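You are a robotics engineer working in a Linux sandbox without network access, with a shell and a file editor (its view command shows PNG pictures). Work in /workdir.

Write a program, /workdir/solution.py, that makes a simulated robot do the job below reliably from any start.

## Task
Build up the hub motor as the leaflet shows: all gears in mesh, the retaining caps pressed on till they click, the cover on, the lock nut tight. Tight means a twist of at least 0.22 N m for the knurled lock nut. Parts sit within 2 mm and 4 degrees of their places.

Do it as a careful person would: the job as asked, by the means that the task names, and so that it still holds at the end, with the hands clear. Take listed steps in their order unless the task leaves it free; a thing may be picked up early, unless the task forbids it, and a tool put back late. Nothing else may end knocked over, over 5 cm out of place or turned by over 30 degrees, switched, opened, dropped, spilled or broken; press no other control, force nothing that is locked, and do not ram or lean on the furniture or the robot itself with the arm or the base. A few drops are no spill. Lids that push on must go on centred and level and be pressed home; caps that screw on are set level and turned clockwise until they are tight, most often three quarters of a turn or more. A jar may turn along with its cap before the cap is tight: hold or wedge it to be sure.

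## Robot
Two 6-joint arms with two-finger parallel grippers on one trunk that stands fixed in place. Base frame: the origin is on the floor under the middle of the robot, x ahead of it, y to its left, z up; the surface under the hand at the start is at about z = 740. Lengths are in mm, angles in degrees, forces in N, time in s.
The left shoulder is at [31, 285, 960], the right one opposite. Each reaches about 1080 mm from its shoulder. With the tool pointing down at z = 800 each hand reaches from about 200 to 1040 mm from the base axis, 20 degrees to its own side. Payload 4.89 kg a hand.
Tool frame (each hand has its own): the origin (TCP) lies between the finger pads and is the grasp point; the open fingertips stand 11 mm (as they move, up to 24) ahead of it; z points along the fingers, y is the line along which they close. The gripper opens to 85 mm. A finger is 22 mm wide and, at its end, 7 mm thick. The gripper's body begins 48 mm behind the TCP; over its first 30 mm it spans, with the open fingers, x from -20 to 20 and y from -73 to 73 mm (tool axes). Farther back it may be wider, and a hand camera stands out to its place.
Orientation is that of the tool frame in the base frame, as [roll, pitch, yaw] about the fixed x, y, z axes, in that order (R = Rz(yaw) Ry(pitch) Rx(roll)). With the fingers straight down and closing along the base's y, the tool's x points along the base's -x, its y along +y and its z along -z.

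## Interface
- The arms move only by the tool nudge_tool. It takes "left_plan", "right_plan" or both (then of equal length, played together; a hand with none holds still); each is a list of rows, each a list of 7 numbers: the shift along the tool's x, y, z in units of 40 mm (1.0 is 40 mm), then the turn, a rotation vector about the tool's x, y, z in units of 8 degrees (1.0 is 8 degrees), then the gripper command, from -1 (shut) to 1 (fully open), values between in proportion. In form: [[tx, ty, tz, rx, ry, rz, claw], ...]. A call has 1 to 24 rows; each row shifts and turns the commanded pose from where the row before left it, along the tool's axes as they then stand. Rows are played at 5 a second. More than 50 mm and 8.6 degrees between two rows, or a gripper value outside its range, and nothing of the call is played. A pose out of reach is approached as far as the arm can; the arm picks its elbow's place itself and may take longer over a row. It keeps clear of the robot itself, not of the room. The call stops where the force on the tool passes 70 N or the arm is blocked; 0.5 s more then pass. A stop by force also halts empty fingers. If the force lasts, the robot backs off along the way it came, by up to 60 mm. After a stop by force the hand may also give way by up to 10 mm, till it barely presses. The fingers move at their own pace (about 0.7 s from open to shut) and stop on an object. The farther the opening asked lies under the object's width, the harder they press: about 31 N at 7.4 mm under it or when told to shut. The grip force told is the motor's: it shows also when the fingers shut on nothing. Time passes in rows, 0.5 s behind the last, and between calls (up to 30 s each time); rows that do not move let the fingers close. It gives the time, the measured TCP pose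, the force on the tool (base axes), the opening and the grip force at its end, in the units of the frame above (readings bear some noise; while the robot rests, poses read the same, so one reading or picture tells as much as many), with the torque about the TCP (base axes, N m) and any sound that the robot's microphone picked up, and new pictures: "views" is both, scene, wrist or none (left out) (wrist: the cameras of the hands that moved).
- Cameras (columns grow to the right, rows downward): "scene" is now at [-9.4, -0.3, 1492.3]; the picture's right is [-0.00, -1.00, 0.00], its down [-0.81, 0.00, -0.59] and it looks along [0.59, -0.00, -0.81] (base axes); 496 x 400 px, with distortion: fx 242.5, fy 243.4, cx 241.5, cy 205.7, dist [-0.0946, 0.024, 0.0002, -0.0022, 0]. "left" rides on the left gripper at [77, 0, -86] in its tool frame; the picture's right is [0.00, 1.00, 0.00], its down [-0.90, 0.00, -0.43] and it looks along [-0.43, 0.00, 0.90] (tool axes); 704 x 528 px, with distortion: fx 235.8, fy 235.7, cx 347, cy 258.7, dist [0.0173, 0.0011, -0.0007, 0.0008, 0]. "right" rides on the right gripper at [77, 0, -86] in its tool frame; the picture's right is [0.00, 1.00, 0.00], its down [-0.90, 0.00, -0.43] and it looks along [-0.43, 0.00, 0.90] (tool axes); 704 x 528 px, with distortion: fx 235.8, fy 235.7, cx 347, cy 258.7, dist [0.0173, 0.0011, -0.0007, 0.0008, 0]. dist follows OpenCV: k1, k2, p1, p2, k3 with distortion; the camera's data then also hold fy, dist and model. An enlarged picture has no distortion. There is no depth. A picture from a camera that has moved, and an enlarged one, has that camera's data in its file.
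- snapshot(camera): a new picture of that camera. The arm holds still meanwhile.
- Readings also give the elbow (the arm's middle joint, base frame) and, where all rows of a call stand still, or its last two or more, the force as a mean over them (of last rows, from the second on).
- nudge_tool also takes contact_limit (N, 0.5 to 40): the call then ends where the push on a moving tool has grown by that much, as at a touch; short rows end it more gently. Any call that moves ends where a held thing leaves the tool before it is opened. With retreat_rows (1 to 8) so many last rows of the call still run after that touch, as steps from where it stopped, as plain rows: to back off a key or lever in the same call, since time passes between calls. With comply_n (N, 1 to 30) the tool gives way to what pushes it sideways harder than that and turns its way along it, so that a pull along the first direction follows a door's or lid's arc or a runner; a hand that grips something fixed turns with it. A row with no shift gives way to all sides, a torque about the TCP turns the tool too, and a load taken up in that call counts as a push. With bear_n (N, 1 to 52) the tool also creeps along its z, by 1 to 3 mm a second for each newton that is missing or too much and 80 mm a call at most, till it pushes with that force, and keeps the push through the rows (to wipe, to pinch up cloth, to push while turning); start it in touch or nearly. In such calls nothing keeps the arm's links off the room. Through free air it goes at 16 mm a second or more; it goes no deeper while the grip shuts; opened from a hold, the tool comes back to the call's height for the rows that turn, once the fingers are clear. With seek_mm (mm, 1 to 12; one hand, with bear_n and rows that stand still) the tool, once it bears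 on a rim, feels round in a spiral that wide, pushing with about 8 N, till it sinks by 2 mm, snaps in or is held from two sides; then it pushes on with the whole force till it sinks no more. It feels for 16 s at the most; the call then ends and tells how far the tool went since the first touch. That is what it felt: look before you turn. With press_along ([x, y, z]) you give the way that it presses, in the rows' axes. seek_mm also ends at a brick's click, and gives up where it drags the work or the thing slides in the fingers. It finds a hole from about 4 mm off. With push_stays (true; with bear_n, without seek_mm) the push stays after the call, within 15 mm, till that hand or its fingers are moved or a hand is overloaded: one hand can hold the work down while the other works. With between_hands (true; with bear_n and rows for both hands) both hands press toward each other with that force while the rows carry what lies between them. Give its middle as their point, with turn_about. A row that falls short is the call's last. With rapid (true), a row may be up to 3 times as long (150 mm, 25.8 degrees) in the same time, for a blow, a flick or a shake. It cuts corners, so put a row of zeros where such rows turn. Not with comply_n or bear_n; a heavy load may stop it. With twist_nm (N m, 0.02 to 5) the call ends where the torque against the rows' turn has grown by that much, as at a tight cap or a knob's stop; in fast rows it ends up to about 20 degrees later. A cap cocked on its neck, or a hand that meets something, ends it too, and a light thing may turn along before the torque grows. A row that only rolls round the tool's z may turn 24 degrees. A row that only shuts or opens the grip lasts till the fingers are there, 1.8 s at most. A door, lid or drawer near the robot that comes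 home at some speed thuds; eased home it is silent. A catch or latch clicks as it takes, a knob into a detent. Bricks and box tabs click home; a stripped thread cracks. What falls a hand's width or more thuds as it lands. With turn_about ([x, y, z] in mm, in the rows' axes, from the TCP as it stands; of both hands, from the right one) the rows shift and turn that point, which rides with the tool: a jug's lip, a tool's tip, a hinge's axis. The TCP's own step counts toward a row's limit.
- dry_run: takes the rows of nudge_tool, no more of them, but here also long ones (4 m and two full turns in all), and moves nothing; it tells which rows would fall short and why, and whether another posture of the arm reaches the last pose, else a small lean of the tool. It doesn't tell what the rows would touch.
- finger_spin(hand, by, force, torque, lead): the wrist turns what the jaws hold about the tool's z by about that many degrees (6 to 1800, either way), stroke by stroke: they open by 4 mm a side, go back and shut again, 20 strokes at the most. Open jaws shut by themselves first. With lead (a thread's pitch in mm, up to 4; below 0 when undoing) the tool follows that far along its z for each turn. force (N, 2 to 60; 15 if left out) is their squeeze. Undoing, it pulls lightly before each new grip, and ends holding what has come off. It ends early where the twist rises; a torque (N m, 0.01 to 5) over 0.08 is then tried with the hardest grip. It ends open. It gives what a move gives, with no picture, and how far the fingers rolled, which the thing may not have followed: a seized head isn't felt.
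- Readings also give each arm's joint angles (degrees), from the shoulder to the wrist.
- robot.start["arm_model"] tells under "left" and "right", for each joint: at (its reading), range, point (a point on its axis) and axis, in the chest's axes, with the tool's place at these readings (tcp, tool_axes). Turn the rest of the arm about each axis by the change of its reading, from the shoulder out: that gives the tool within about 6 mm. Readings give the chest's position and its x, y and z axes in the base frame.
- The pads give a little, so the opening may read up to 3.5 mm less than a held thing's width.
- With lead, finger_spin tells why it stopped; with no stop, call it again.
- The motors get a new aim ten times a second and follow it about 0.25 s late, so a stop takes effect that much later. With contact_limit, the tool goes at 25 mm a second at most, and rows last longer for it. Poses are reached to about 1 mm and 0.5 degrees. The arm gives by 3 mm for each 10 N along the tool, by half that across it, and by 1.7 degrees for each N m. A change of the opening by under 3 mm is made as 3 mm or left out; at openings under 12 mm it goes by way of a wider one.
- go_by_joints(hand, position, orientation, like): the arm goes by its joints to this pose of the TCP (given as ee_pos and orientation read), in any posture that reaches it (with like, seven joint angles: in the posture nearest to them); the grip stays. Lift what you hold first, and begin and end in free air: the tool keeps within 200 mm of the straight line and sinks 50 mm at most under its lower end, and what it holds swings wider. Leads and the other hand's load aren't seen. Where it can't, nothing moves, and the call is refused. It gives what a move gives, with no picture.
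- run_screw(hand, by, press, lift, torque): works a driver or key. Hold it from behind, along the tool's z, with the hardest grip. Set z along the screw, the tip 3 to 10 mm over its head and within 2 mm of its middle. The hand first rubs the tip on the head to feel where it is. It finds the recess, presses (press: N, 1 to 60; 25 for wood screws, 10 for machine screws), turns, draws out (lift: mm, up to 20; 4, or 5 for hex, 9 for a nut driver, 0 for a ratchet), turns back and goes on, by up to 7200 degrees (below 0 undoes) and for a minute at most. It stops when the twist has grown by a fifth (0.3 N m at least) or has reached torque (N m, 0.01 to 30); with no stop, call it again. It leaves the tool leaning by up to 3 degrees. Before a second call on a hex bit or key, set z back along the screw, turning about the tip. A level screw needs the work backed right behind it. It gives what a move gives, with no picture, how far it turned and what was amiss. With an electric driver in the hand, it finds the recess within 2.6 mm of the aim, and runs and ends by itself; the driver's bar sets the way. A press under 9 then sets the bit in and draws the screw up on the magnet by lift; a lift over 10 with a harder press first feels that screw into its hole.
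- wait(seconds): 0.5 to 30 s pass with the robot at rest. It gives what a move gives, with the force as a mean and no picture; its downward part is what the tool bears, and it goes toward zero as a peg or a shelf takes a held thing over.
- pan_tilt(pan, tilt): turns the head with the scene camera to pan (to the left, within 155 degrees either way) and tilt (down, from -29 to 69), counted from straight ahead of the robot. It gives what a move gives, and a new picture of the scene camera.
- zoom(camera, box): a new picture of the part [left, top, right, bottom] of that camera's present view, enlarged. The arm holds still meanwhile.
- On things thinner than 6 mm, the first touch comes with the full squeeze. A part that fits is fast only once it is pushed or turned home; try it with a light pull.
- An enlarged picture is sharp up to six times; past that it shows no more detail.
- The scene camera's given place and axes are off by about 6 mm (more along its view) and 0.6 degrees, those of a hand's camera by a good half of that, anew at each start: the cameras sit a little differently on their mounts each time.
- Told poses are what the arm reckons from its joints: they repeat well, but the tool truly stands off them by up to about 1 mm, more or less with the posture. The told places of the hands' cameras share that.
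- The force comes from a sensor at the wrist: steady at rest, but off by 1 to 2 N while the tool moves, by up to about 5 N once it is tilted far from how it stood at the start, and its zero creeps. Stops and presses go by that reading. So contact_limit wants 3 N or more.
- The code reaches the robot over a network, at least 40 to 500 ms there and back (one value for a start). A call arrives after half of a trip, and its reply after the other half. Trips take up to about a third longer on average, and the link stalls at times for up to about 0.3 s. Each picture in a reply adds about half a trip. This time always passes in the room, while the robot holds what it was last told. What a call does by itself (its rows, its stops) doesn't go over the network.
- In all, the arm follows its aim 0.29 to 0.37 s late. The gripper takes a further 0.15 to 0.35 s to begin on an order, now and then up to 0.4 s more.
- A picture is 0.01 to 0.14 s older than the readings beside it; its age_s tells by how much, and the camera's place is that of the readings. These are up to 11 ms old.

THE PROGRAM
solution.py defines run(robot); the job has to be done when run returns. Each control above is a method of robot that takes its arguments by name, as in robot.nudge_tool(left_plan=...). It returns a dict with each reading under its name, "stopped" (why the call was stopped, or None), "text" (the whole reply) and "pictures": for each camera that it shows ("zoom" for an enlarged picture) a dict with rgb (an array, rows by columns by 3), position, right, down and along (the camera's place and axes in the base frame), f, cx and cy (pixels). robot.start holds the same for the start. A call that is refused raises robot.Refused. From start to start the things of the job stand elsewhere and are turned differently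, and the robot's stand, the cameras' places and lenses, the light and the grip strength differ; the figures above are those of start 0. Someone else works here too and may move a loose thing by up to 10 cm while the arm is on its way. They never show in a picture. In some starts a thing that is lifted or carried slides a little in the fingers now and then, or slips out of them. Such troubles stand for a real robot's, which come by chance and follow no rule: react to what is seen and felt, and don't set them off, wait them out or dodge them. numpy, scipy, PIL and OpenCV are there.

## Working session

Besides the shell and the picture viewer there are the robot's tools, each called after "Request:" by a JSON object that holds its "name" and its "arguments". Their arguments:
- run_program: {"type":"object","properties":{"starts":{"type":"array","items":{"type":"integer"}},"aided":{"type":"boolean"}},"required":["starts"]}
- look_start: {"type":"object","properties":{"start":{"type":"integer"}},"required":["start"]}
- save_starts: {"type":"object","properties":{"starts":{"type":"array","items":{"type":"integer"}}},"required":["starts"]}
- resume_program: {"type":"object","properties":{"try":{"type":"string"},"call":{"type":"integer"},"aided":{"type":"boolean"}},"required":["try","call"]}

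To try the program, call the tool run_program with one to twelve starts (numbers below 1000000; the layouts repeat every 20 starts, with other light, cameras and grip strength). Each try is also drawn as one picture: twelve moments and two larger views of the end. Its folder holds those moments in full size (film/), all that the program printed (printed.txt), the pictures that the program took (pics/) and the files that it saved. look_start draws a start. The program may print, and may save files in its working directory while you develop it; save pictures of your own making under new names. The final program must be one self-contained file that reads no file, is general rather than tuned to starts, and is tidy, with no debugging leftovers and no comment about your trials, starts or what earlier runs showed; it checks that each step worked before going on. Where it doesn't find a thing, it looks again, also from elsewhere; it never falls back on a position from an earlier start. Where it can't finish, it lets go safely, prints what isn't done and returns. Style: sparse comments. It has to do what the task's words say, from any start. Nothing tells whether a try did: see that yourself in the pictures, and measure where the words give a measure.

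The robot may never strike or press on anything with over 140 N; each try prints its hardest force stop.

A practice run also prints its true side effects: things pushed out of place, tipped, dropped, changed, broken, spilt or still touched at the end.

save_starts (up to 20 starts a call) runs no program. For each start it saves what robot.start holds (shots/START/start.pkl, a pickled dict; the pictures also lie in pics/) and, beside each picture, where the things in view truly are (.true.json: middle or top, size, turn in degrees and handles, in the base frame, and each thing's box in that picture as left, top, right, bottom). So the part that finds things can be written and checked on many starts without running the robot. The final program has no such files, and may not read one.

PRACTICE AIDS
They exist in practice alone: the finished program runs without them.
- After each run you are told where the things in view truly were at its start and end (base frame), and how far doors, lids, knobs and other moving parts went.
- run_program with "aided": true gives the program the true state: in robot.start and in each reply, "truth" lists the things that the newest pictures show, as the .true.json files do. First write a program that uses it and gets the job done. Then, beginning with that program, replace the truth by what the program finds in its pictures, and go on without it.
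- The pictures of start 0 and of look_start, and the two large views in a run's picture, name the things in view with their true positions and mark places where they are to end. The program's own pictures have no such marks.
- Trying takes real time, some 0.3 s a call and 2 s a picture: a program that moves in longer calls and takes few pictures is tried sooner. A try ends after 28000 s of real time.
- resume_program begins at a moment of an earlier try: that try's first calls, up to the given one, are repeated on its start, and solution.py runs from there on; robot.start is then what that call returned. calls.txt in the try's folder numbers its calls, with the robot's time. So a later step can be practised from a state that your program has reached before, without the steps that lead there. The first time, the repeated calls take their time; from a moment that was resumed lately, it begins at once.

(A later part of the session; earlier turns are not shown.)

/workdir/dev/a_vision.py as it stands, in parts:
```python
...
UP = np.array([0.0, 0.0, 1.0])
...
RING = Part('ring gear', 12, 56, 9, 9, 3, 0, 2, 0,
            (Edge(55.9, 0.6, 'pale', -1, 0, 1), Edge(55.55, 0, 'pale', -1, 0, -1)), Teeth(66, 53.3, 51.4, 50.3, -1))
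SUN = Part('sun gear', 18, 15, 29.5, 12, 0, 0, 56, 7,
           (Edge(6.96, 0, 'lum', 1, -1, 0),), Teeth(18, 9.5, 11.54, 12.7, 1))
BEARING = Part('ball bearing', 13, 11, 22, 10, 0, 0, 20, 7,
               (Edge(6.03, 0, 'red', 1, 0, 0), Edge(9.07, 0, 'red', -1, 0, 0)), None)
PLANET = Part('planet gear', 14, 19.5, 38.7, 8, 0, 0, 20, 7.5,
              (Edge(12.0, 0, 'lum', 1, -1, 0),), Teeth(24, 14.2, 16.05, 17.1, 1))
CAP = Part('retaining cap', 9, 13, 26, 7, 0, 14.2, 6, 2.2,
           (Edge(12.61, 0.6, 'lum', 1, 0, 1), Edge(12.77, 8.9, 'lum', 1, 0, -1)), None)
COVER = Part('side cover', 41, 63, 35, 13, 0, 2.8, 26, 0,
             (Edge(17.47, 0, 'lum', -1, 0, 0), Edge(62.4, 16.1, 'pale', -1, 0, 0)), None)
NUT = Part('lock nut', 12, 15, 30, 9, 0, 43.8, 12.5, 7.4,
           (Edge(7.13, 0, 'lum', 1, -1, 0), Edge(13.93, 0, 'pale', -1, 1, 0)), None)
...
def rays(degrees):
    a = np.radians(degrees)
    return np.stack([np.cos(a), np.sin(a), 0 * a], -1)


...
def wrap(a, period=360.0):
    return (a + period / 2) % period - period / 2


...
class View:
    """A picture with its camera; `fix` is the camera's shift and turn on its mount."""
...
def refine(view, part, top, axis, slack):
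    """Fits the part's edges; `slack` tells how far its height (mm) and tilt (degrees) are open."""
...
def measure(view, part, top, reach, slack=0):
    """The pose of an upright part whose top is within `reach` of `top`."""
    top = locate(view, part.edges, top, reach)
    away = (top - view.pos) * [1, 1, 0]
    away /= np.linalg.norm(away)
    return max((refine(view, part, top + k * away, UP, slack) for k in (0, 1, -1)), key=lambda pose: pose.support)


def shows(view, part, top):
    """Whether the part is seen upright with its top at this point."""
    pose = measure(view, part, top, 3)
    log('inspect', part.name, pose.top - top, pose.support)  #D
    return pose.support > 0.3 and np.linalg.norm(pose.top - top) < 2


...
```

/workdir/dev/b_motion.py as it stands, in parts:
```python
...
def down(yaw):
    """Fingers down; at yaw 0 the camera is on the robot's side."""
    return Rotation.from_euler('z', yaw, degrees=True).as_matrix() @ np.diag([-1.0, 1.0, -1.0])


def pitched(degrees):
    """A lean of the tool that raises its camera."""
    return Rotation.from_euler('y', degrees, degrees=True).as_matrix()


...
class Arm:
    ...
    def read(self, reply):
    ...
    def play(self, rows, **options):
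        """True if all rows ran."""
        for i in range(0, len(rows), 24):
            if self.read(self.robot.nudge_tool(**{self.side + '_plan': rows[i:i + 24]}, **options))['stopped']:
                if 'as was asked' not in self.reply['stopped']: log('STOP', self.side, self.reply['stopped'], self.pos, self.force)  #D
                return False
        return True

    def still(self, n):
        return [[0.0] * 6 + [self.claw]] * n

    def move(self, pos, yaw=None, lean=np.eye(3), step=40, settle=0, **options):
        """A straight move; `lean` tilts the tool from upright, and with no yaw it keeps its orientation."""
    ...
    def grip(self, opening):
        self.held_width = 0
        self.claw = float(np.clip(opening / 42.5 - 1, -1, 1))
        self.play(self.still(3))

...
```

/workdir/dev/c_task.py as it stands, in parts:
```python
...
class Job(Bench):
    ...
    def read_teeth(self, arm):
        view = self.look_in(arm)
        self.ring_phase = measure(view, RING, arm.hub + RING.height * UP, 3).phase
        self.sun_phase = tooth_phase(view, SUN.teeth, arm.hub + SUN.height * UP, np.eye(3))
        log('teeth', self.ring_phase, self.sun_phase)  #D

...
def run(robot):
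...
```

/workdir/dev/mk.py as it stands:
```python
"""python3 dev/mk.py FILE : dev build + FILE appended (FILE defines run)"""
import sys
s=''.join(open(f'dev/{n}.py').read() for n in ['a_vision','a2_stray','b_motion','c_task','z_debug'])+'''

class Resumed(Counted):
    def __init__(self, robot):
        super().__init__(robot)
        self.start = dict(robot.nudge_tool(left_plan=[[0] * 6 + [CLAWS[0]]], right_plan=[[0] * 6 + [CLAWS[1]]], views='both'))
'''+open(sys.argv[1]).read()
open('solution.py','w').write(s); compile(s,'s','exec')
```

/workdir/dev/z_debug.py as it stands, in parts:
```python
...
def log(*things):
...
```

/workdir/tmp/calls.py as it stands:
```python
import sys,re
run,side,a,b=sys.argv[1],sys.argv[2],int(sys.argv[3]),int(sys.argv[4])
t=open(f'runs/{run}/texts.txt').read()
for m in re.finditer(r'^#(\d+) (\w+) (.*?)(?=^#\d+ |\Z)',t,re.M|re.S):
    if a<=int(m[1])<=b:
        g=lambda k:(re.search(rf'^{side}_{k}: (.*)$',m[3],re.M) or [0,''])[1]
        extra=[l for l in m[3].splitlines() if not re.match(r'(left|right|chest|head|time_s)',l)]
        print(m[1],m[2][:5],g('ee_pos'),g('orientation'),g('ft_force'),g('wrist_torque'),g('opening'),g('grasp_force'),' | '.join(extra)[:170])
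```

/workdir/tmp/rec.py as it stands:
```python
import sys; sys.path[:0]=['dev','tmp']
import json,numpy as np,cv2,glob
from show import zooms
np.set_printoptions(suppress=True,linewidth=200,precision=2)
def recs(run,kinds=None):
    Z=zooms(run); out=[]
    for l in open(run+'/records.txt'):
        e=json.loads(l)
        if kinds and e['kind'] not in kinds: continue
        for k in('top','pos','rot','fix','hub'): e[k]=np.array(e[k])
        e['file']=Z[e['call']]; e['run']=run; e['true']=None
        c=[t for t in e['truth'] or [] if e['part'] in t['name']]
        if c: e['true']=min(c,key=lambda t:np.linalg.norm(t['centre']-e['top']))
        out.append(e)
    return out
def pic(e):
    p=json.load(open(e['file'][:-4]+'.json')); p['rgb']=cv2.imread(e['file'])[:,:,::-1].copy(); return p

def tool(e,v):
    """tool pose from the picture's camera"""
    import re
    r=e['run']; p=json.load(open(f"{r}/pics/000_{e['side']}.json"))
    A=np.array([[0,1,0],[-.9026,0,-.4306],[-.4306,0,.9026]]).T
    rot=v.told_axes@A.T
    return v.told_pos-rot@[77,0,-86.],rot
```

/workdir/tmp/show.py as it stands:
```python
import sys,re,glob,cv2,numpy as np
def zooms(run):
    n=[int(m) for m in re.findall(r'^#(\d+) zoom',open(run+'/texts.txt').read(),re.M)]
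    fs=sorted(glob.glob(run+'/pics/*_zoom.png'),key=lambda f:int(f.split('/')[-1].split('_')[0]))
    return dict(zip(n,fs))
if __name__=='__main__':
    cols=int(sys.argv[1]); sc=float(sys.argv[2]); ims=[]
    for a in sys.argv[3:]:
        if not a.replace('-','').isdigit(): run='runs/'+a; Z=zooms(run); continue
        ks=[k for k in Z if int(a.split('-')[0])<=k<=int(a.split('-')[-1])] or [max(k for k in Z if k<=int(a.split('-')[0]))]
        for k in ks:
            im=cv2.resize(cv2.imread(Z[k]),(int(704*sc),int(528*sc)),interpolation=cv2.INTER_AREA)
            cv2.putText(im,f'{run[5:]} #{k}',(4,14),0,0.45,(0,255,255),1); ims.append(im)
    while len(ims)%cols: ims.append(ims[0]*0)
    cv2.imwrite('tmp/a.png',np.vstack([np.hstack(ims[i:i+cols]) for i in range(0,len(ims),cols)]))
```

View /workdir/tmp/a.png

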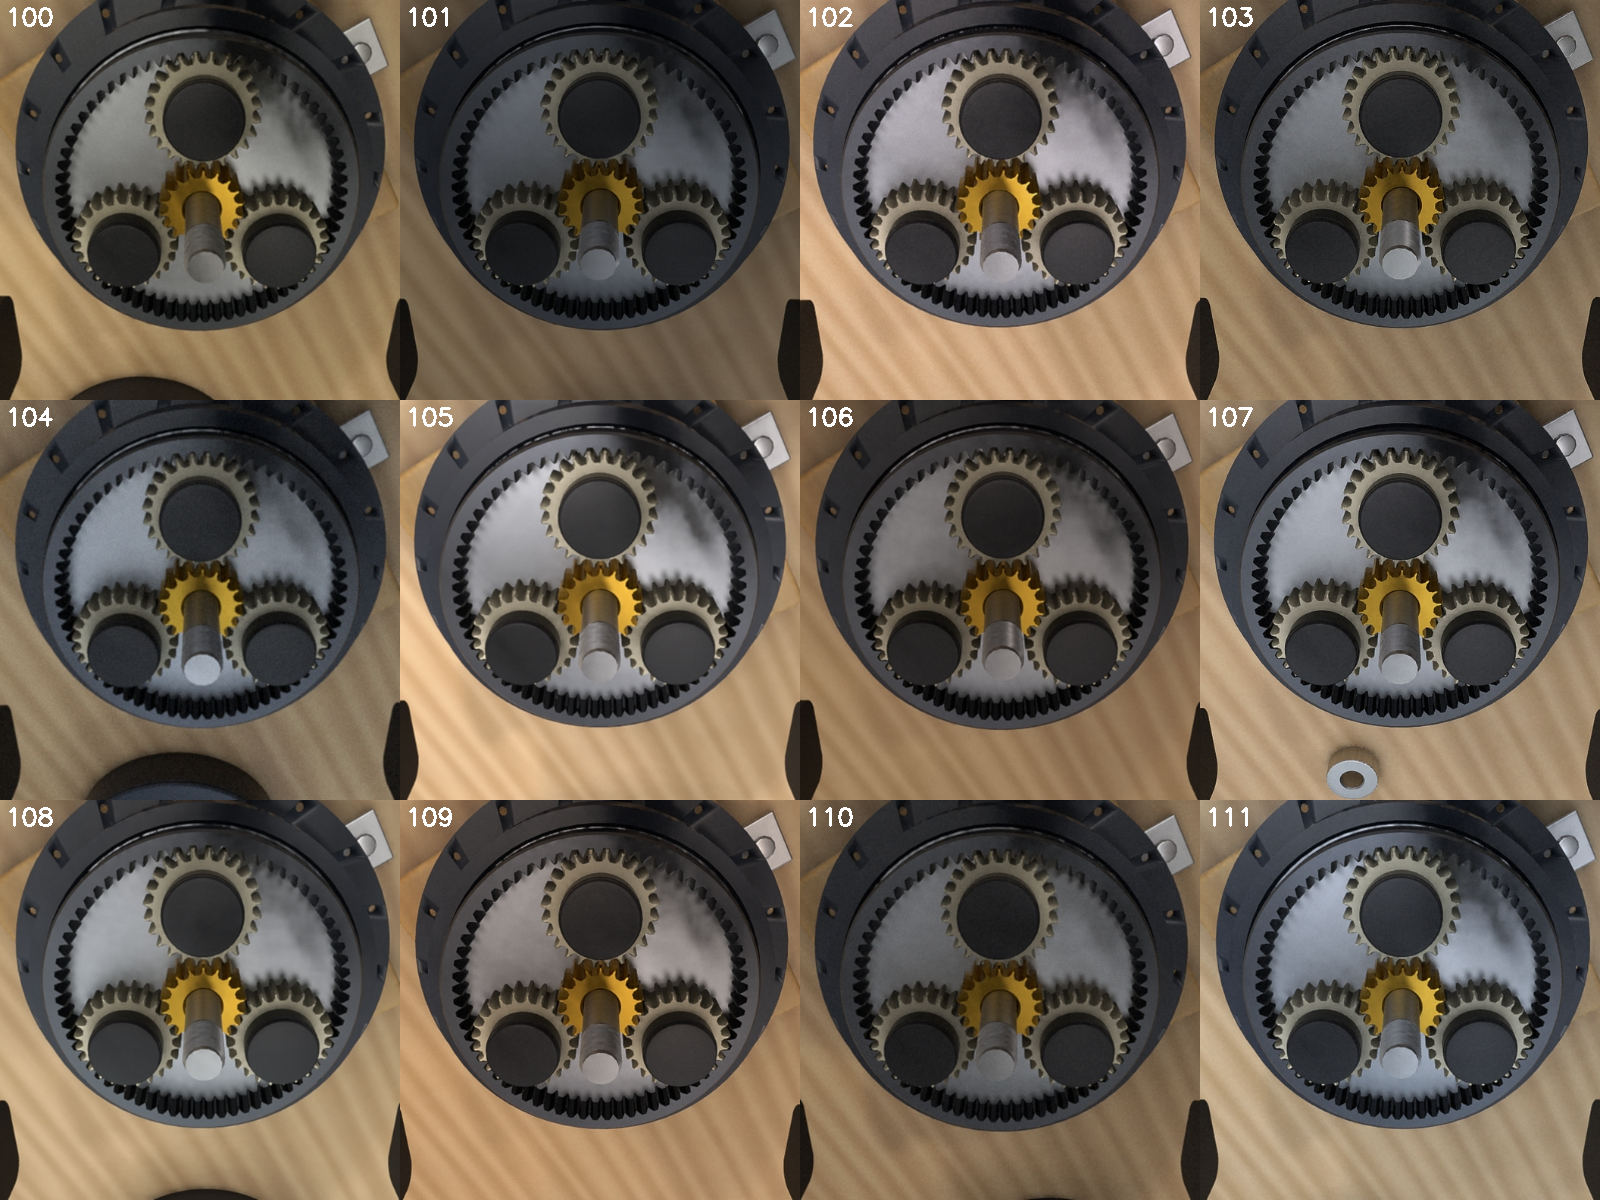

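```bash
cd /workdir && awk -F'[# ]' '$2>=280 && $2<=305' runs/020_start108/log.txt | cut -c1-220; grep -E '^#(29[0-9]) ' -A0 runs/020_start108/texts.txt | cut -c1-260; python3 tmp/calls.py 020_start108 left 288 298; echo; awk -F'[# ]' '$2>=55 && $2<=106' runs/020_start111/log.txt | cut -c1-200
```

```text
#280 t441 hold planet gear 38.40 [0.01 -0.04 -0.00] sup 0.97 -0.17
#285 t449 over [0.39 -0.45 16.17] [-0.30 0.30 -0.30]
#286 t451 CAUGHT planet gear 0 3.77 [-0.50 0.20 -0.50]
#287 t453 down [0.19 -0.05 7.87] [-0.40 0.40 0.00] True
#295 t464 STOP left stopped in row 6 (left hand): the force on the tool passed its limit at 70 N (the readings are from after the stop); the commanded pose is now the measured one [588.80 49.00 840.10] [-0.60 0.20 -0.20]
#295 t464 feel 0.17 [-0.60 0.20 -0.20]
#300 t471 inspect planet gear [0.43 0.54 0.00] 0.77
#305 t476 teeth 0.02 2.25
#290 nudge_tool time_s: 456.9
--
#291 nudge_tool time_s: 457.8
--
#292 nudge_tool time_s: 458.7
--
#293 nudge_tool time_s: 460.4
--
#294 nudge_tool time_s: 462.4
--
#295 nudge_tool time_s: 464.2
--
#296 nudge_tool time_s: 465.5
--
#297 nudge_tool time_s: 467.8
--
#298 nudge_tool time_s: 469.3
--
#299 nudge_tool time_s: 471.3
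288 nudge [589.0, 50.1, 838.5] [179.8, 0.0, -179.7] [-0.4, 0.4, 0.0] [-0.07, -0.06, -0.01] 43.2 0.0 
289 nudge [589.0, 49.6, 855.7] [179.8, 0.0, -179.7] [-0.4, 0.2, -0.5] [-0.04, -0.07, 0.0] 43.2 0.1 
290 nudge [588.8, 49.5, 855.9] [179.8, 0.0, -179.7] [-0.3, 0.2, -0.5] [-0.05, -0.05, -0.01] 25.2 0.0 
291 nudge [588.7, 50.4, 855.8] [179.8, 0.0, 179.8] [-0.3, 0.4, -0.4] [-0.06, -0.06, 0.01] 25.2 0.1 
292 nudge [588.7, 50.5, 853.8] [179.8, 0.0, 179.8] [-0.1, 0.3, -0.1] [-0.03, -0.03, 0.01] 25.2 0.0 
293 nudge [588.9, 50.4, 843.8] [179.8, 0.0, 179.8] [-0.3, 0.4, 0.3] [-0.04, -0.04, 0.01] 25.2 0.1 
294 nudge [588.8, 50.6, 840.1] [179.8, 0.0, 179.8] [-0.4, 0.6, 0.4] [-0.08, -0.05, 0.0] 25.6 0.0 stopped in row 7 (left hand): the force on the tool changed by as much as was asked; the commanded pose now lies on the row's line, as far along as the tool got
295 nudge [588.8, 49.0, 840.1] [-179.9, 0.1, 179.8] [-0.6, 0.2, -0.2] [-0.02, -0.08, 0.02] 22.8 0.0 stops so far: 1, the hardest at 70 N | stopped in row 6 (left hand): the force on the tool passed its limit at 70 N (the readings are from after the stop); the commanded 
296 nudge [588.7, 49.4, 930.2] [-179.9, 0.1, 179.8] [-0.2, 0.7, -0.5] [-0.09, -0.04, 0.01] 25.2 0.1 stops so far: 1, the hardest at 70 N
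297 nudge [557.8, 49.8, 930.1] [-179.9, 0.2, 119.7] [-0.4, 0.4, -0.3] [-0.03, -0.04, 0.02] 25.2 0.0 stops so far: 1, the hardest at 70 N
298 nudge [557.8, 51.8, 896.7] [-179.9, 0.1, 119.9] [-0.4, 0.0, -0.2] [0.0, -0.05, 0.01] 25.2 0.1 stops so far: 1, the hardest at 70 N

#55 t101 survey left [475.63 150.60 1059.46] [('loc', [533.0, 282.0], 0.93), ('ret', [484.0, 8.0], 0.92), ('rin', [577.0, 112.0], 0.82), ('unk', [539.0, 18.0], 0.37)]
#57 t104 survey left [576.84 111.65 931.36] [('loc', [534.0, 282.0], 0.97), ('ret', [486.0, 8.0], 0.94), ('rin', [578.0, 112.0], 0.88)]
#61 t111 hover ring gear 54.80 [0.64 0.33 -0.50] 0.76
#65 t117 grasp ring gear 8.20 [0.05 51.53 14.71] sup 0.62 bias [-0.00 0.00 0.01]
#65 t117 carry 27 0
#70 t123 hold ring gear 8.90 [-0.02 -0.05 0.62] sup 1.02 -0.08
#74 t131 hold ring gear 8.90 [-0.09 -0.13 1.17] sup 0.87 -0.04
#75 t132 over [-0.50 -0.06 6.69] [-0.10 1.50 -1.20]
#76 t135 down [-0.49 -0.22 0.68] [-0.30 1.00 3.20] True
#86 t156 feel 0.20 [-2.20 1.60 10.60]
#93 t171 feel -0.30 [-3.00 2.20 10.00]
#100 t185 feel -0.10 [-2.80 2.50 11.00]
#105 t194 inspect ring gear [2.49 4.72 0.00] 0.27
#105 t194 NOT THERE ring gear
```

```bash
cd /workdir && grep -c . runs/020_start108/log.txt; awk -F'[# ]' '$2>=545' runs/020_start108/log.txt | cut -c1-330; cat runs/020_*/log.txt | grep -E ' (twist|spin) ' | cut -c1-170 | head -60
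```

```text
172
#546 t823 survey left [651.92 375.88 930.43] [('loc', [651.0, 376.0], 0.98)]
#550 t828 hover lock nut -0.10 [0.39 -0.03 0.00] 0.71
#554 t834 grasp lock nut 30.00 [0.18 0.25 14.43] sup 0.75 bias [0.02 0.01 -0.13]
#554 t834 carry 30 0
#559 t841 hold lock nut 30.00 [0.02 -0.00 -0.00] sup 0.98 
#563 t846 hold lock nut 30.00 [0.04 -0.03 0.00] sup 1.05 
#564 t847 over [0.24 -0.32 17.57] [-0.10 0.60 -0.50]
#565 t850 down [-0.16 0.31 7.77] [-0.80 1.00 -0.10] True
#569 t909 spin [-0.10 -0.39 19.90] None 900.00 4.28
#572 t975 spin [-0.60 -0.39 16.10] None 890.00 1.18
#575 t1046 spin [-0.30 -0.29 14.70] the twist at the wrist rose to the torque asked for 553.00 0
#622 t1100 twists [0.10 0.12 0.14 0.20 0.16 0.16 0.11 0.16 0.11 0.14 0.20 0.17 0.22 0.19 0.15 0.13 0.10 0.06 0.09 0.13 0.15 0.19 0.18 0.19 0.11 0.15 0.11 0.15 0.17 0.22 0.22 0.19 0.23 0.13 0.17 0.14 0.04 0.09 0.14 0.17 0.15 0.17 0.17 0.18 0.11]
#623 t1102 twist 0.23 -29.49
#626 t1141 spin [-0.40 -0.29 13.50] the twist at the wrist rose to the torque asked for 159.00 0
#673 t1195 twists [0.09 0.09 0.13 0.14 0.19 0.16 0.17 0.14 0.14 0.10 0.16 0.18 0.19 0.24 0.20 0.15 0.15 0.14 0.07 0.09 0.13 0.11 0.17 0.19 0.19 0.11 0.14 0.16 0.13 0.14 0.19 0.14 0.17 0.19 0.14 0.16 0.08 0.05 0.10 0.09 0.16 0.17 0.17 0.14 0.14]
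#674 t1197 twist 0.24 -29.59
#677 t1212 spin [-0.00 -1.19 14.60] the twist at the wrist rose to the torque asked for 1.00 0
#724 t1266 twists [0.11 0.07 0.10 0.12 0.12 0.16 0.16 0.17 0.13 0.14 0.08 0.15 0.15 0.20 0.24 0.16 0.15 0.14 0.15 0.09 0.02 0.05 0.15 0.12 0.14 0.18 0.10 0.07 0.13 0.13 0.16 0.20 0.20 0.15 0.16 0.18 0.12 0.09 0.08 0.12 0.11 0.10 0.13 0.15 0.14]
#725 t1268 twist 0.24 -29.99
#728 t1283 spin [-0.20 -0.89 14.60] the twist at the wrist rose to the torque asked for 1.00 0
#775 t1338 twists [0.16 0.13 0.08 0.12 0.12 0.11 0.21 0.19 0.14 0.15 0.09 0.10 0.13 0.19 0.19 0.20 0.19 0.19 0.17 0.10 0.09 0.12 0.12 0.15 0.13 0.21 0.15 0.13 0.06 0.11 0.12 0.18 0.21 0.17 0.20 0.15 0.20 0.13 0.12 0.07 0.08 0.10 0.20 0.25 0.19]
#776 t1341 twist 0.25 -29.39
#783 t1354 feel 0.09 [-3.50 2.10 13.30]
#788 t1361 inspect lock nut [-0.16 0.23 0.00] 0.86
#569 t886 spin [0.48 0.24 18.30] None 900.00 4.28
#572 t952 spin [0.68 0.24 15.50] None 900.00 1.15
#575 t1001 spin [0.28 0.24 14.80] the twist at the wrist rose to the torque asked for 368.00 0
#623 t1056 twist 0.26 -29.92
#665 t1262 spin [-0.42 -0.66 17.70] None 900.00 4.28
#668 t1328 spin [-0.02 -1.06 17.00] None 900.00 1.15
#671 t1378 spin [-0.32 -0.46 15.60] the twist at the wrist rose to the torque asked for 361.00 0
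#678 t1390 twist 0.39 52.10
#582 t1006 spin [-0.05 0.09 18.20] None 900.00 4.28
#585 t1072 spin [-0.65 -0.01 16.00] None 900.00 1.15
#588 t1122 spin [0.05 -0.51 15.80] the twist at the wrist rose to the torque asked for 379.00 0
#636 t1183 twist 0.26 -30.17
#610 t1196 spin [0.81 -0.13 20.00] None 900.00 4.28
#613 t1264 spin [-0.09 -0.53 17.40] None 900.00 1.15
#616 t1304 spin [0.21 -0.33 14.50] the twist at the wrist rose to the torque asked for 315.00 0.06
#637 t1340 twist 0.32 23.58
#578 t970 spin [0.10 0.09 19.70] None 900.00 4.28
#581 t1036 spin [0.70 -0.11 18.70] None 900.00 1.15
#584 t1086 spin [0.50 0.09 14.70] the twist at the wrist rose to the torque asked for 381.00 0
#588 t1094 twist 0.30 57.93
#578 t925 spin [-0.66 -1.01 19.10] None 900.00 4.28
#581 t992 spin [-1.06 -0.91 17.40] None 900.00 1.15
#584 t1042 spin [-1.26 -0.11 15.60] the twist at the wrist rose to the torque asked for 366.00 0
#589 t1050 twist 0.30 55.71
#570 t1032 spin [0.77 -0.51 19.20] None 900.00 4.28
#573 t1102 spin [-0.03 -0.71 16.90] None 900.00 1.15
#576 t1153 spin [0.17 -0.51 14.90] the twist at the wrist rose to the torque asked for 371.00 0
#624 t1218 twist 0.28 -30.05
#571 t939 spin [-0.33 -0.24 19.20] None 900.00 4.28
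#574 t1008 spin [-0.03 -0.14 16.40] None 900.00 1.15
#577 t1058 spin [-0.63 0.06 14.60] the twist at the wrist rose to the torque asked for 361.00 0
#582 t1067 twist 0.37 56.07
#569 t909 spin [-0.10 -0.39 19.90] None 900.00 4.28
#572 t975 spin [-0.60 -0.39 16.10] None 890.00 1.18
#575 t1046 spin [-0.30 -0.29 14.70] the twist at the wrist rose to the torque asked for 553.00 0
#623 t1102 twist 0.23 -29.49
#626 t1141 spin [-0.40 -0.29 13.50] the twist at the wrist rose to the torque asked for 159.00 0
#674 t1197 twist 0.24 -29.59
#677 t1212 spin [-0.00 -1.19 14.60] the twist at the wrist rose to the torque asked for 1.00 0
#725 t1268 twist 0.24 -29.99
#728 t1283 spin [-0.20 -0.89 14.60] the twist at the wrist rose to the torque asked for 1.00 0
#776 t1341 twist 0.25 -29.39
#587 t1045 spin [-0.52 -0.07 19.60] None 900.00 4.28
#590 t1112 spin [-0.62 0.13 16.10] None 900.00 1.15
#593 t1162 spin [-0.02 -0.17 15.00] the twist at the wrist rose to the torque asked for 361.00 0
#598 t1172 twist 0.32 55.89
#582 t909 spin [-0.10 -0.28 19.10] None 900.00 4.28
#585 t975 spin [0.50 -0.28 17.30] None 900.00 1.15
#588 t1022 spin [0.60 -0.18 14.60] the twist at the wrist rose to the torque asked for 362.00 0
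#592 t1029 twist 0.31 58.50
#676 t1237 spin [-0.35 0.17 18.10] None 900.00 4.28
#679 t1303 spin [-0.25 -0.23 17.10] None 900.00 1.15
#682 t1353 spin [-0.55 0.27 14.60] the twist at the wrist rose to the torque asked for 361.00 0
#696 t1372 twist 0.32 38.05
```

```bash
cd /workdir && cat dev/x_nut.py; sed -n '570,580p' runs/020_start108/calls.txt | cut -c1-200; python3 tmp/calls.py 020_start108 left 575 590; grep -h -m1 -A12 "^#554 " runs/020_start108/texts.txt | grep grasp_force; python3 tmp/show.py 2 1 020_start111 105 190
```

```text
CLAWS = (0.05, 1)
def run(robot):
    robot = Resumed(robot)
    arm = Arm(robot, 'left'); arm.claw = 0.05
    def nut():
        r = robot.snapshot(camera='left')
        return [t for t in r['truth'] if 'nut' in t['name']][0]
    print(nut(), arm.pos, arm.yaw)
    arm.move(np.r_[arm.pos[:2], 871], arm.yaw, settle=2)
    def sweep(n, d):
        arm.grip(0); out = []
        for _ in range(n):
            arm.play([[0, 0, 0, 0, 0, d / 8, -1]] + arm.still(2), views='wrist')
            t = [t for t in arm.reply['truth'] if 'nut' in t['name']][0]
            out.append(f"{arm.yaw:.0f}/{t['yaw']:.0f}/{arm.torque[2]:.2f}/{arm.opening}")
        arm.grip(42)
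        print(' '.join(out), 'free', arm.torque[2], nut()['yaw'])
    sweep(24, -2)
    sweep(50, 2)
570 910.2 s nudge_tool
571 911.1 s nudge_tool
572 975.2 s finger_spin
573 976.5 s nudge_tool
574 977.4 s nudge_tool
575 1046.5 s finger_spin
576 1049.2 s nudge_tool
577 1051.1 s nudge_tool
578 1052.2 s nudge_tool
579 1053.3 s nudge_tool
580 1054.3 s nudge_tool
575 finge [557.2, 50.2, 872.8] [179.5, -0.3, 153.9] [-0.2, 0.5, -0.2] [-0.05, -0.03, 0.02] 45.2 0.0 stops so far: 1, the hardest at 70 N | fingers rolled: 553.0 | strokes: 8 | stopped: the twist at the wrist rose to the torque asked for
576 nudge [557.1, 49.9, 872.1] [179.9, -0.2, -144.1] [0.0, 0.2, -0.1] [-0.02, -0.02, 0.02] 42.0 0.1 stops so far: 1, the hardest at 70 N
577 nudge [556.9, 50.2, 872.1] [179.8, -0.2, -144.1] [-2.1, 2.7, 1.2] [0.0, 0.04, 0.01] 29.6 25.1 stops so far: 1, the hardest at 70 N
578 nudge [556.8, 50.2, 872.1] [179.8, -0.2, -145.7] [-0.7, 0.4, -0.1] [0.01, -0.03, 0.12] 29.6 24.6 stops so far: 1, the hardest at 70 N
579 nudge [556.8, 50.2, 872.1] [179.8, -0.2, -147.5] [-1.4, 1.2, 0.9] [-0.05, -0.06, 0.14] 29.6 25.2 stops so far: 1, the hardest at 70 N
580 nudge [556.8, 50.3, 872.1] [179.8, -0.2, -149.6] [0.0, -0.2, -0.1] [0.04, -0.02, 0.16] 29.6 24.9 stops so far: 1, the hardest at 70 N
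581 nudge [556.9, 50.3, 872.1] [179.8, -0.2, -151.6] [-0.8, 0.7, 0.3] [-0.09, -0.06, 0.22] 30.0 25.0 stops so far: 1, the hardest at 70 N
582 nudge [556.9, 50.3, 872.1] [179.8, -0.2, -153.6] [-0.3, 0.3, 0.1] [-0.04, -0.04, 0.18] 30.0 25.2 stops so far: 1, the hardest at 70 N
583 nudge [556.9, 50.3, 872.1] [179.8, -0.2, -155.6] [0.3, 0.7, -0.2] [-0.06, 0.01, 0.18] 30.0 24.4 stops so far: 1, the hardest at 70 N
584 nudge [556.9, 50.3, 872.1] [179.8, -0.2, -157.5] [0.2, 0.4, -0.1] [-0.09, -0.08, 0.13] 30.0 25.1 stops so far: 1, the hardest at 70 N
585 nudge [557.0, 50.3, 872.1] [179.9, -0.2, -159.8] [-0.2, 0.5, -0.2] [-0.09, -0.04, 0.18] 30.0 24.7 stops so far: 1, the hardest at 70 N
586 nudge [557.0, 50.3, 872.1] [179.9, -0.2, -161.7] [0.3, 0.1, -0.2] [0.0, -0.04, 0.13] 30.0 24.2 stops so far: 1, the hardest at 70 N
587 nudge [557.0, 50.3, 872.1] [179.9, -0.1, -163.5] [0.4, 0.4, -0.2] [-0.03, 0.03, 0.16] 29.6 23.9 stops so far: 1, the hardest at 70 N
588 nudge [557.0, 50.3, 872.1] [179.9, -0.2, -165.7] [-0.5, 0.6, 0.4] [-0.05, -0.02, 0.22] 29.6 24.4 stops so far: 1, the hardest at 70 N
589 nudge [557.0, 50.3, 872.1] [179.9, -0.1, -167.4] [0.0, 0.0, -0.3] [0.07, -0.07, 0.19] 29.6 24.5 stops so far: 1, the hardest at 70 N
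590 nudge [557.1, 50.3, 872.1] [179.9, -0.1, -169.4] [-0.6, 0.6, 0.2] [-0.13, -0.04, 0.24] 29.6 24.4 stops so far: 1, the hardest at 70 N
left_grasp_force: 24.7
```

View /workdir/tmp/a.png

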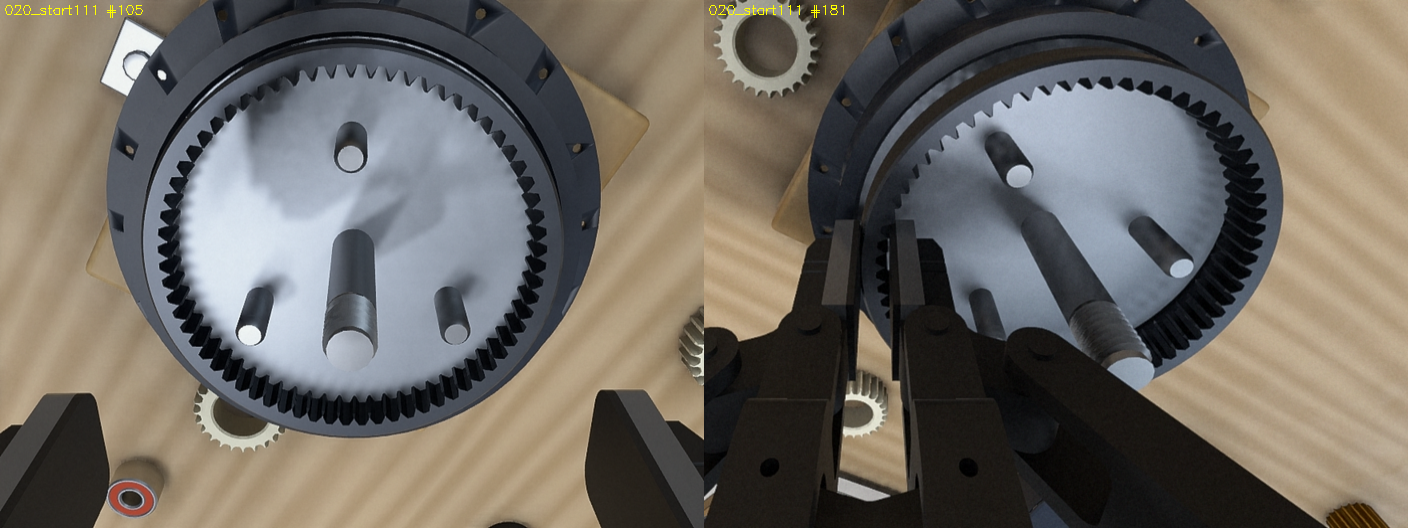

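```bash
cd /workdir && cat > tmp/t_insp.py <<'E'
import sys,re,glob
sys.path[:0]=['dev','tmp']
from rec import *
exec(open('dev/a_vision.py').read()); log=lambda *a:None
PARTS={p.name:p for p in (RING,SUN,BEARING,PLANET,CAP,COVER,NUT)}
import collections
from multiprocessing import Pool
def one(run):
    cv2.setNumThreads(1)
    Z=zooms(run); es=recs(run); out=[]
    lines=open(run+'/log.txt').read().splitlines()
    seen=set()
    for l in lines:
        m=re.match(r'#(\d+) t\d+ (inspect (.*) \[|teeth)',l)
        if not m or int(m[1]) in seen: continue
        c=int(m[1]); seen.add(c)
        e=[e for e in es if e['call']<c and e['kind']=='hold'][-1]
        e=dict(e,file=Z[c]); v=View(pic(e),e['fix']); hub=e['hub']
        part=PARTS[m[3]] if m[3] else RING
        tops=[hub+(part.seat+part.height)*UP+(31.5*rays(a) if part in(BEARING,PLANET,CAP) else 0) for a in ((0,120,-120) if part in(BEARING,PLANET,CAP) else (0,))]
        for top in tops:
            a=measure(v,part,top,3); b=refine(v,part,top,UP,0)
            out.append((part.name+('' if m[3] else ' teeth'),run[-12:],c,a.support,np.linalg.norm(a.top-top),b.support,np.linalg.norm(b.top-top),wrap(a.phase-b.phase,360/66)))
    return out
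with Pool(2) as p: R=sum(p.map(one,sorted(glob.glob('runs/020_*')+glob.glob('runs/019_*'))),[])
import pickle; pickle.dump(R,open('tmp/insp.pkl','wb'))
for n in dict.fromkeys(r[0] for r in R):
    A=np.array([r[3:] for r in R if r[0]==n]); print(n,len(A))
    print('  measure',np.histogram(A[:,0],np.arange(0,1.01,.1))[0],'off max',A[A[:,0]>.3,1].max().round(1))
    print('  refine ',np.histogram(A[:,2],np.arange(0,1.01,.1))[0],'off max',A[A[:,2]>.3,3].max().round(1))
    print('  differ',[(r[1],r[2],*np.round(r[3:],2).tolist()) for r in R if r[0]==n and ((r[3]>.3 and r[4]<2)!=(r[5]>.3 and r[6]<2) or 'ring gear' in n and abs(r[7])>.3)])
E
OMP_NUM_THREADS=1 python3 tmp/t_insp.py
```

```text
ring gear 22
  measure [ 0  0  1  2  4  3 10  2  0  0] off max 0.9
  refine  [ 0  0  0  2  4  4 10  2  0  0] off max 0.9
  differ [('020_start111', 105, 0.27, 5.34, 0.59, 0.18, -0.93)]
sun gear 24
  measure [ 0  3  0  0  4 14  3  0  0  0] off max 0.8
  refine  [ 0  3  0  0  5 13  3  0  0  0] off max 0.8
  differ []
ball bearing 186
  measure [68  0  0  0  0  0 14 84 20  0] off max 1.0
  refine  [68  0  0  0  0  0 18 83 17  0] off max 1.0
  differ []
ring gear teeth 58
  measure [ 0  0  0  0  3 17 26 12  0  0] off max 0.8
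  refine  [ 0  0  0  0  3 17 26 12  0  0] off max 0.8
  differ []
planet gear 168
  measure [ 0  0 57  1  0  2 15 46 32 15] off max 1.7
  refine  [ 0 11 47  0  0  2 16 46 31 15] off max 0.8
  differ [('/019_start76', 419, 0.3, 1.66, 0.27, 1.21, 1.52)]
retaining cap 162
  measure [ 0  1 44  9  0 13 56 20 17  2] off max 2.6
  refine  [ 0  2 35 17  0 13 55 21 18  1] off max 1.5
  differ [('/019_start65', 482, 0.29, 2.68, 0.37, 0.88, 0.0), ('/019_start76', 582, 0.29, 2.78, 0.3, 1.07, 0.0), ('020_start101', 450, 0.26, 2.63, 0.3, 0.83, 0.0), ('020_start103', 468, 0.28, 2.83, 0.31, 1.23, 0.0), ('020_start104', 438, 0.31, 2.57, 0.32, 0.58, 0.0), ('020_start105', 439, 0.29, 2.47, 0.36, 0.7, 0.0), ('020_start108', 431, 0.27, 3.14, 0.32, 1.45, 0.0), ('020_start109', 444, 0.28, 2.87, 0.33, 1.06, 0.0), ('020_start111', 530, 0.28, 2.56, 0.33, 1.09, 0.0)]
side cover 18
  measure [0 0 0 0 0 4 8 4 2 0] off max 0.9
  refine  [0 0 0 0 0 4 7 5 2 0] off max 0.9
  differ []
lock nut 18
  measure [0 0 0 0 2 2 3 3 8 0] off max 0.5
  refine  [0 0 0 0 2 2 2 4 8 0] off max 0.5
  differ []
```

```bash
cd /workdir && python3 - <<'E'
def rep(a,b,n=1):
    global s
    assert s.count(a)==n,(a,s.count(a))
    s=s.replace(a,b)
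s=open('dev/a_vision.py').read()
rep("    pose = measure(view, part, top, 3)\n","    pose = refine(view, part, top, UP, 0)\n")
rep("return pose.support > 0.3 and np","return pose.support > (0.25 if part is RING else 0.4) and np")
open('dev/a_vision.py','w').write(s)
s=open('dev/c_task.py').read()
rep("measure(view, RING, arm.hub + RING.height * UP, 3).phase","refine(view, RING, arm.hub + RING.height * UP, UP, 0).phase")
open('dev/c_task.py','w').write(s)
E
cat > dev/x_nut.py <<'E'

CLAWS = (0.05, 1)
def run(robot):
    robot = Resumed(robot)
    arm = Arm(robot, 'left'); arm.claw = 0.05
    c = np.array([557.0, 50.3, 872.1])
    def nut():
        r = robot.snapshot(camera='left')
        return [t for t in r['truth'] if 'nut' in t['name']][0]['yaw']
    def sweep(dx, dz, n=16, d=2, pitch=0, rows=1):
        arm.move(c + dz * UP + down(0) @ [dx, 0, 0], 0, pitched(pitch), settle=2)
        free = arm.torque[2]; n0 = nut()
        arm.grip(0); out = []; f = []
        about = (arm.rot.T @ (c - 20 * UP - arm.pos)).tolist()
        for _ in range(n):
            arm.play([[0, 0, 0, *(arm.rot.T @ -UP * d / 8), -1]] * rows + arm.still(1), turn_about=about)
            out.append(arm.torque[2] - free + np.cross(arm.pos - c, arm.force)[2] / 1000); f.append(np.hypot(*arm.force[:2]))
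        op = arm.opening
        arm.grip(42)
        print(dx, dz, d, pitch, ' '.join(f'{100 * t:.0f}' for t in out), 'F', round(max(f), 1), op, 'nut', n0, nut())
    sweep(0, 0); sweep(0, -2); sweep(0, 3); sweep(6, 0); sweep(9, 0); sweep(11, 0); sweep(12.5, 0); sweep(0, 0, pitch=12); sweep(0, 0, d=1)
E
python3 dev/mk.py dev/x_nut.py
```

```text
(no output)
```

Request:
{"name": "resume_program", "arguments": {"try": "020_start108", "call": 575, "aided": true}}

```text
start 108: the program ran to its end; ended at 1260 s after 190 calls; force stops 1, the hardest at 70 N; side effects: none; picture: runs/021_start108/film.png
truly, at the start (base frame, mm): ring gear middle [440.0, 208.0, 746.0], turned 108.0 degrees; sun gear middle [496.0, 375.0, 749.0], turned 16.0 degrees; ball bearing middle [588.0, -247.0, 746.0], turned -122.0 degrees; planet gear middle [643.0, -158.0, 747.0], turned 99.0 degrees; ball bearing middle [790.0, -285.0, 746.0], turned 165.0 degrees; planet gear middle [717.0, -68.0, 747.0], turned -99.0 degrees; ball bearing middle [629.0, -98.0, 746.0], turned -34.0 degrees; planet gear middle [692.0, 81.0, 747.0], turned 82.0 degrees; side cover middle [667.0, 243.0, 760.0], turned -105.0 degrees; retaining cap middle [495.0, -111.0, 744.0], turned 58.0 degrees; retaining cap middle [540.0, -162.0, 744.0], turned -148.0 degrees; retaining cap middle [570.0, -101.0, 744.0], turned 72.0 degrees; knurled lock nut middle [650.0, 375.0, 746.0], turned 85.0 degrees; leaflet middle [881.0, 0.0, 873.0], turned -90.0 degrees
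truly, at the end (base frame, mm): side cover middle [556.0, 50.0, 825.0], turned -105.0 degrees; knurled lock nut middle [556.0, 50.0, 852.0], turned 71.0 degrees; leaflet middle [881.0, 0.0, 873.0], turned -90.0 degrees; battery cell middle [541.0, -670.0, 781.0], turned -90.0 degrees; battery cell middle [591.0, -670.0, 781.0], turned -90.0 degrees; battery cell middle [541.0, -720.0, 781.0], turned -90.0 degrees; battery cell middle [591.0, -720.0, 781.0], turned -90.0 degrees; cell block middle [566.0, -720.0, 752.0], turned -90.0 degrees; battery cell middle [541.0, -770.0, 781.0], turned -90.0 degrees; battery cell middle [591.0, -770.0, 781.0], turned -90.0 degrees
0 0 2 0 11 14 13 18 17 14 16 15 9 12 19 19 26 16 21 13 F 1.1 30.0 nut 78.0 76.0
0 -2 2 0 8 11 12 14 24 13 12 6 11 13 14 17 23 21 16 13 F 4.0 30.0 nut 76.0 75.0
0 3 2 0 7 8 14 18 18 18 18 12 8 12 13 15 17 21 22 18 F 4.7 30.0 nut 75.0 75.0
6 0 2 0 8 7 8 13 18 22 18 9 17 12 10 19 16 22 25 11 F 1.7 30.0 nut 75.0 74.0
9 0 2 0 13 9 7 11 14 23 20 18 12 12 12 15 13 19 28 25 F 4.9 30.0 nut 74.0 73.0
11 0 2 0 11 4 11 9 11 15 15 12 9 12 7 8 13 15 25 21 F 5.1 30.0 nut 73.0 72.0
12.5 0 2 0 6 13 20 -0 3 9 14 18 5 7 12 10 17 3 9 10 F 27.3 23.6 nut 72.0 72.0
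0 0 2 12 9 8 5 9 9 16 19 17 13 14 4 11 14 19 22 20 F 12.6 30.0 nut 72.0 72.0
0 0 1 0 12 10 13 11 7 1 7 7 9 10 12 15 16 23 22 18 F 12.1 30.0 nut 72.0 71.0
```

```bash
cd /workdir && for s in 100 101 102 103 104 105 106 107 108 109 110 111; do c=$(grep -m1 'grasp lock nut' runs/020_start$s/log.txt | cut -d' ' -f1); c=${c#\#}; echo -n "$s: "; grep -h -A16 "^#$((c+1)) " runs/020_start$s/texts.txt | grep grasp_force | tr '\n' ' '; grep ' twist ' runs/020_start$s/log.txt | tail -1; done; python3 tmp/calls.py 020_start107 left 576 584
```

```text
100: left_grasp_force: 25.7 right_grasp_force: 0.1 #623 t1056 twist 0.26 -29.92
101: left_grasp_force: 43.2 right_grasp_force: 0.1 #678 t1390 twist 0.39 52.10
102: left_grasp_force: 27.0 right_grasp_force: 0.1 #636 t1183 twist 0.26 -30.17
103: left_grasp_force: 33.3 right_grasp_force: 0.0 #637 t1340 twist 0.32 23.58
104: left_grasp_force: 37.7 right_grasp_force: 0.0 #588 t1094 twist 0.30 57.93
105: left_grasp_force: 41.2 right_grasp_force: 0.0 #589 t1050 twist 0.30 55.71
106: left_grasp_force: 0.1 right_grasp_force: 26.1 #624 t1218 twist 0.28 -30.05
107: left_grasp_force: 43.1 right_grasp_force: 0.0 #582 t1067 twist 0.37 56.07
108: left_grasp_force: 24.7 right_grasp_force: 0.0 #776 t1341 twist 0.25 -29.39
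109: left_grasp_force: 29.9 right_grasp_force: 0.0 #598 t1172 twist 0.32 55.89
110: left_grasp_force: 41.9 right_grasp_force: 0.0 #592 t1029 twist 0.31 58.50
111: left_grasp_force: 30.6 right_grasp_force: 0.1 #696 t1372 twist 0.32 38.05
576 nudge [606.0, -49.5, 873.6] [179.8, -0.2, 1.2] [-0.1, 0.6, -0.3] [-0.08, -0.02, 0.03] 42.0 0.1 
577 finge [605.4, -49.7, 873.1] [-179.0, 0.2, 165.9] [-0.2, 0.4, -0.4] [-0.07, -0.03, 0.01] 44.9 0.0 fingers rolled: 361.0 | strokes: 5 | stopped: the twist at the wrist rose to the torque asked for
578 nudge [606.5, -49.8, 872.2] [-179.8, 0.2, -150.1] [0.0, 0.3, -0.3] [-0.07, 0.0, -0.01] 41.6 0.2 
579 nudge [606.5, -49.7, 872.3] [-179.8, 0.2, -150.1] [1.1, -0.1, -0.1] [0.07, 0.14, -0.01] 30.0 43.1 
580 nudge [606.5, -49.7, 872.3] [-179.8, 0.2, -151.7] [0.8, -1.0, -0.3] [-0.07, -0.15, 0.22] 30.0 42.0 
581 nudge [606.5, -49.8, 872.2] [-179.9, 0.2, -153.4] [-1.4, 0.9, 1.1] [-0.04, 0.06, 0.36] 30.0 43.0 
582 nudge [606.5, -49.8, 872.2] [-179.9, 0.2, -154.0] [-0.1, 0.4, -0.4] [-0.08, -0.01, 0.0] 42.0 0.1 
583 nudge [606.3, -49.2, 896.7] [-179.9, 0.2, -154.0] [-0.1, 0.4, -0.3] [-0.07, -0.01, 0.0] 42.0 0.0 
584 nudge [606.3, -49.2, 896.7] [-179.9, 0.2, -154.0] [0.3, 0.5, -0.7] [-0.08, 0.04, -0.01] 16.8 0.1 
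```

```bash
cd /workdir && cat > dev/x_nut.py <<'E'

CLAWS = (0.05, 1)
def run(robot):
    robot = Resumed(robot)
    arm = Arm(robot, 'left'); arm.claw = 0.05
    c = np.array([606.3, -49.7, 872.1])
    def nut():
        r = robot.snapshot(camera='left')
        return [t for t in r['truth'] if 'nut' in t['name']][0]['yaw']
    def sweep(n, d, limit=9):
        arm.move(c, 30, settle=2)
        free = np.mean([arm.read(robot.wait(seconds=0.5))['left_wrist_torque'][2] for _ in range(4)]); n0 = nut()
        arm.grip(0); out = []
        for _ in range(n):
            arm.play([[0, 0, 0, 0, 0, d / 8, -1]] + arm.still(1), views='wrist')
            t = [t for t in arm.reply['truth'] if 'nut' in t['name']][0]
            out.append(f"{t['yaw']:.0f}:{100 * (arm.torque[2] - free):.0f}")
            if abs(arm.torque[2] - free) > limit: break
        arm.grip(42)
        print(d, 'from', n0, ' '.join(out), 'end', nut(), arm.heard)
    sweep(25, -2); sweep(40, 1.5, 0.24); sweep(10, -1.5); sweep(50, 1.5)
E
python3 dev/mk.py dev/x_nut.py
```

```text
(no output)
```

Request:
{"name": "resume_program", "arguments": {"try": "020_start107", "call": 577, "aided": true}}

```text
start 107: the program ran to its end; ended at 1243 s after 157 calls; force stops 0; side effects: none; picture: runs/022_start107/film.png
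truly, at the start (base frame, mm): ring gear middle [403.0, 178.0, 746.0], turned 9.0 degrees; sun gear middle [646.0, 109.0, 749.0], turned 153.0 degrees; ball bearing middle [452.0, 62.0, 746.0], turned -8.0 degrees; planet gear middle [647.0, -197.0, 747.0], turned -79.0 degrees; ball bearing middle [701.0, -292.0, 746.0], turned -122.0 degrees; planet gear middle [755.0, -228.0, 747.0], turned -101.0 degrees; ball bearing middle [721.0, -100.0, 746.0], turned 97.0 degrees; planet gear middle [452.0, -204.0, 747.0], turned 32.0 degrees; side cover middle [746.0, 231.0, 760.0], turned 74.0 degrees; retaining cap middle [447.0, -132.0, 744.0], turned 80.0 degrees; retaining cap middle [779.0, -333.0, 744.0], turned -123.0 degrees; retaining cap middle [504.0, -407.0, 744.0], turned -75.0 degrees; knurled lock nut middle [702.0, 61.0, 746.0], turned 10.0 degrees
truly, at the end (base frame, mm): side cover middle [606.0, -49.0, 825.0], turned 74.0 degrees; knurled lock nut middle [606.0, -50.0, 852.0], turned -18.0 degrees; leaflet middle [925.0, -103.0, 873.0], turned -91.0 degrees; battery cell middle [591.0, -770.0, 781.0], turned -90.0 degrees
-2 from -7.0 -6:-17 -4:-18 -2:-16 1:-11 3:-8 5:-4 7:-4 9:-3 11:-4 13:-4 15:-3 17:-6 18:-4 21:-6 23:-5 25:-3 27:-3 29:-4 31:-6 33:-6 35:-4 37:-4 39:-5 41:-5 43:-4 end 43.0 
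1.5 from 43.0 41:1 40:2 38:2 37:4 35:5 34:5 32:5 31:4 29:4 28:5 26:5 25:5 23:4 22:5 20:5 19:6 17:4 16:3 14:4 13:4 11:3 10:3 8:6 7:6 5:5 4:6 2:8 1:10 -1:14 -2:15 -4:15 -5:15 -6:14 -8:13 -9:30 end -9.0 
-1.5 from -9.0 -8:-19 -6:-21 -5:-18 -3:-16 -2:-12 -1:-11 1:-10 3:-4 4:-3 6:-2 end 6.0 
1.5 from 6.0 4:4 3:5 1:8 0:10 -2:13 -3:14 -5:17 -6:18 -7:28 -8:19 -10:17 -11:25 -12:41 -13:33 -14:35 -14:37 -14:39 -14:29 -14:36 -14:30 -15:19 -15:31 -15:26 -15:33 -15:36 -15:41 -16:37 -16:39 -16:46 -16:33 -16:31 -16:40 -17:24 -17:26 -17:14 -17:22 -17:25 -17:31 -17:33 -17:40 -17:46 -17:36 -18:34 -18:35 -18:33 -18:29 -18:16 -18:16 -18:33 -18:43 end -18.0
```

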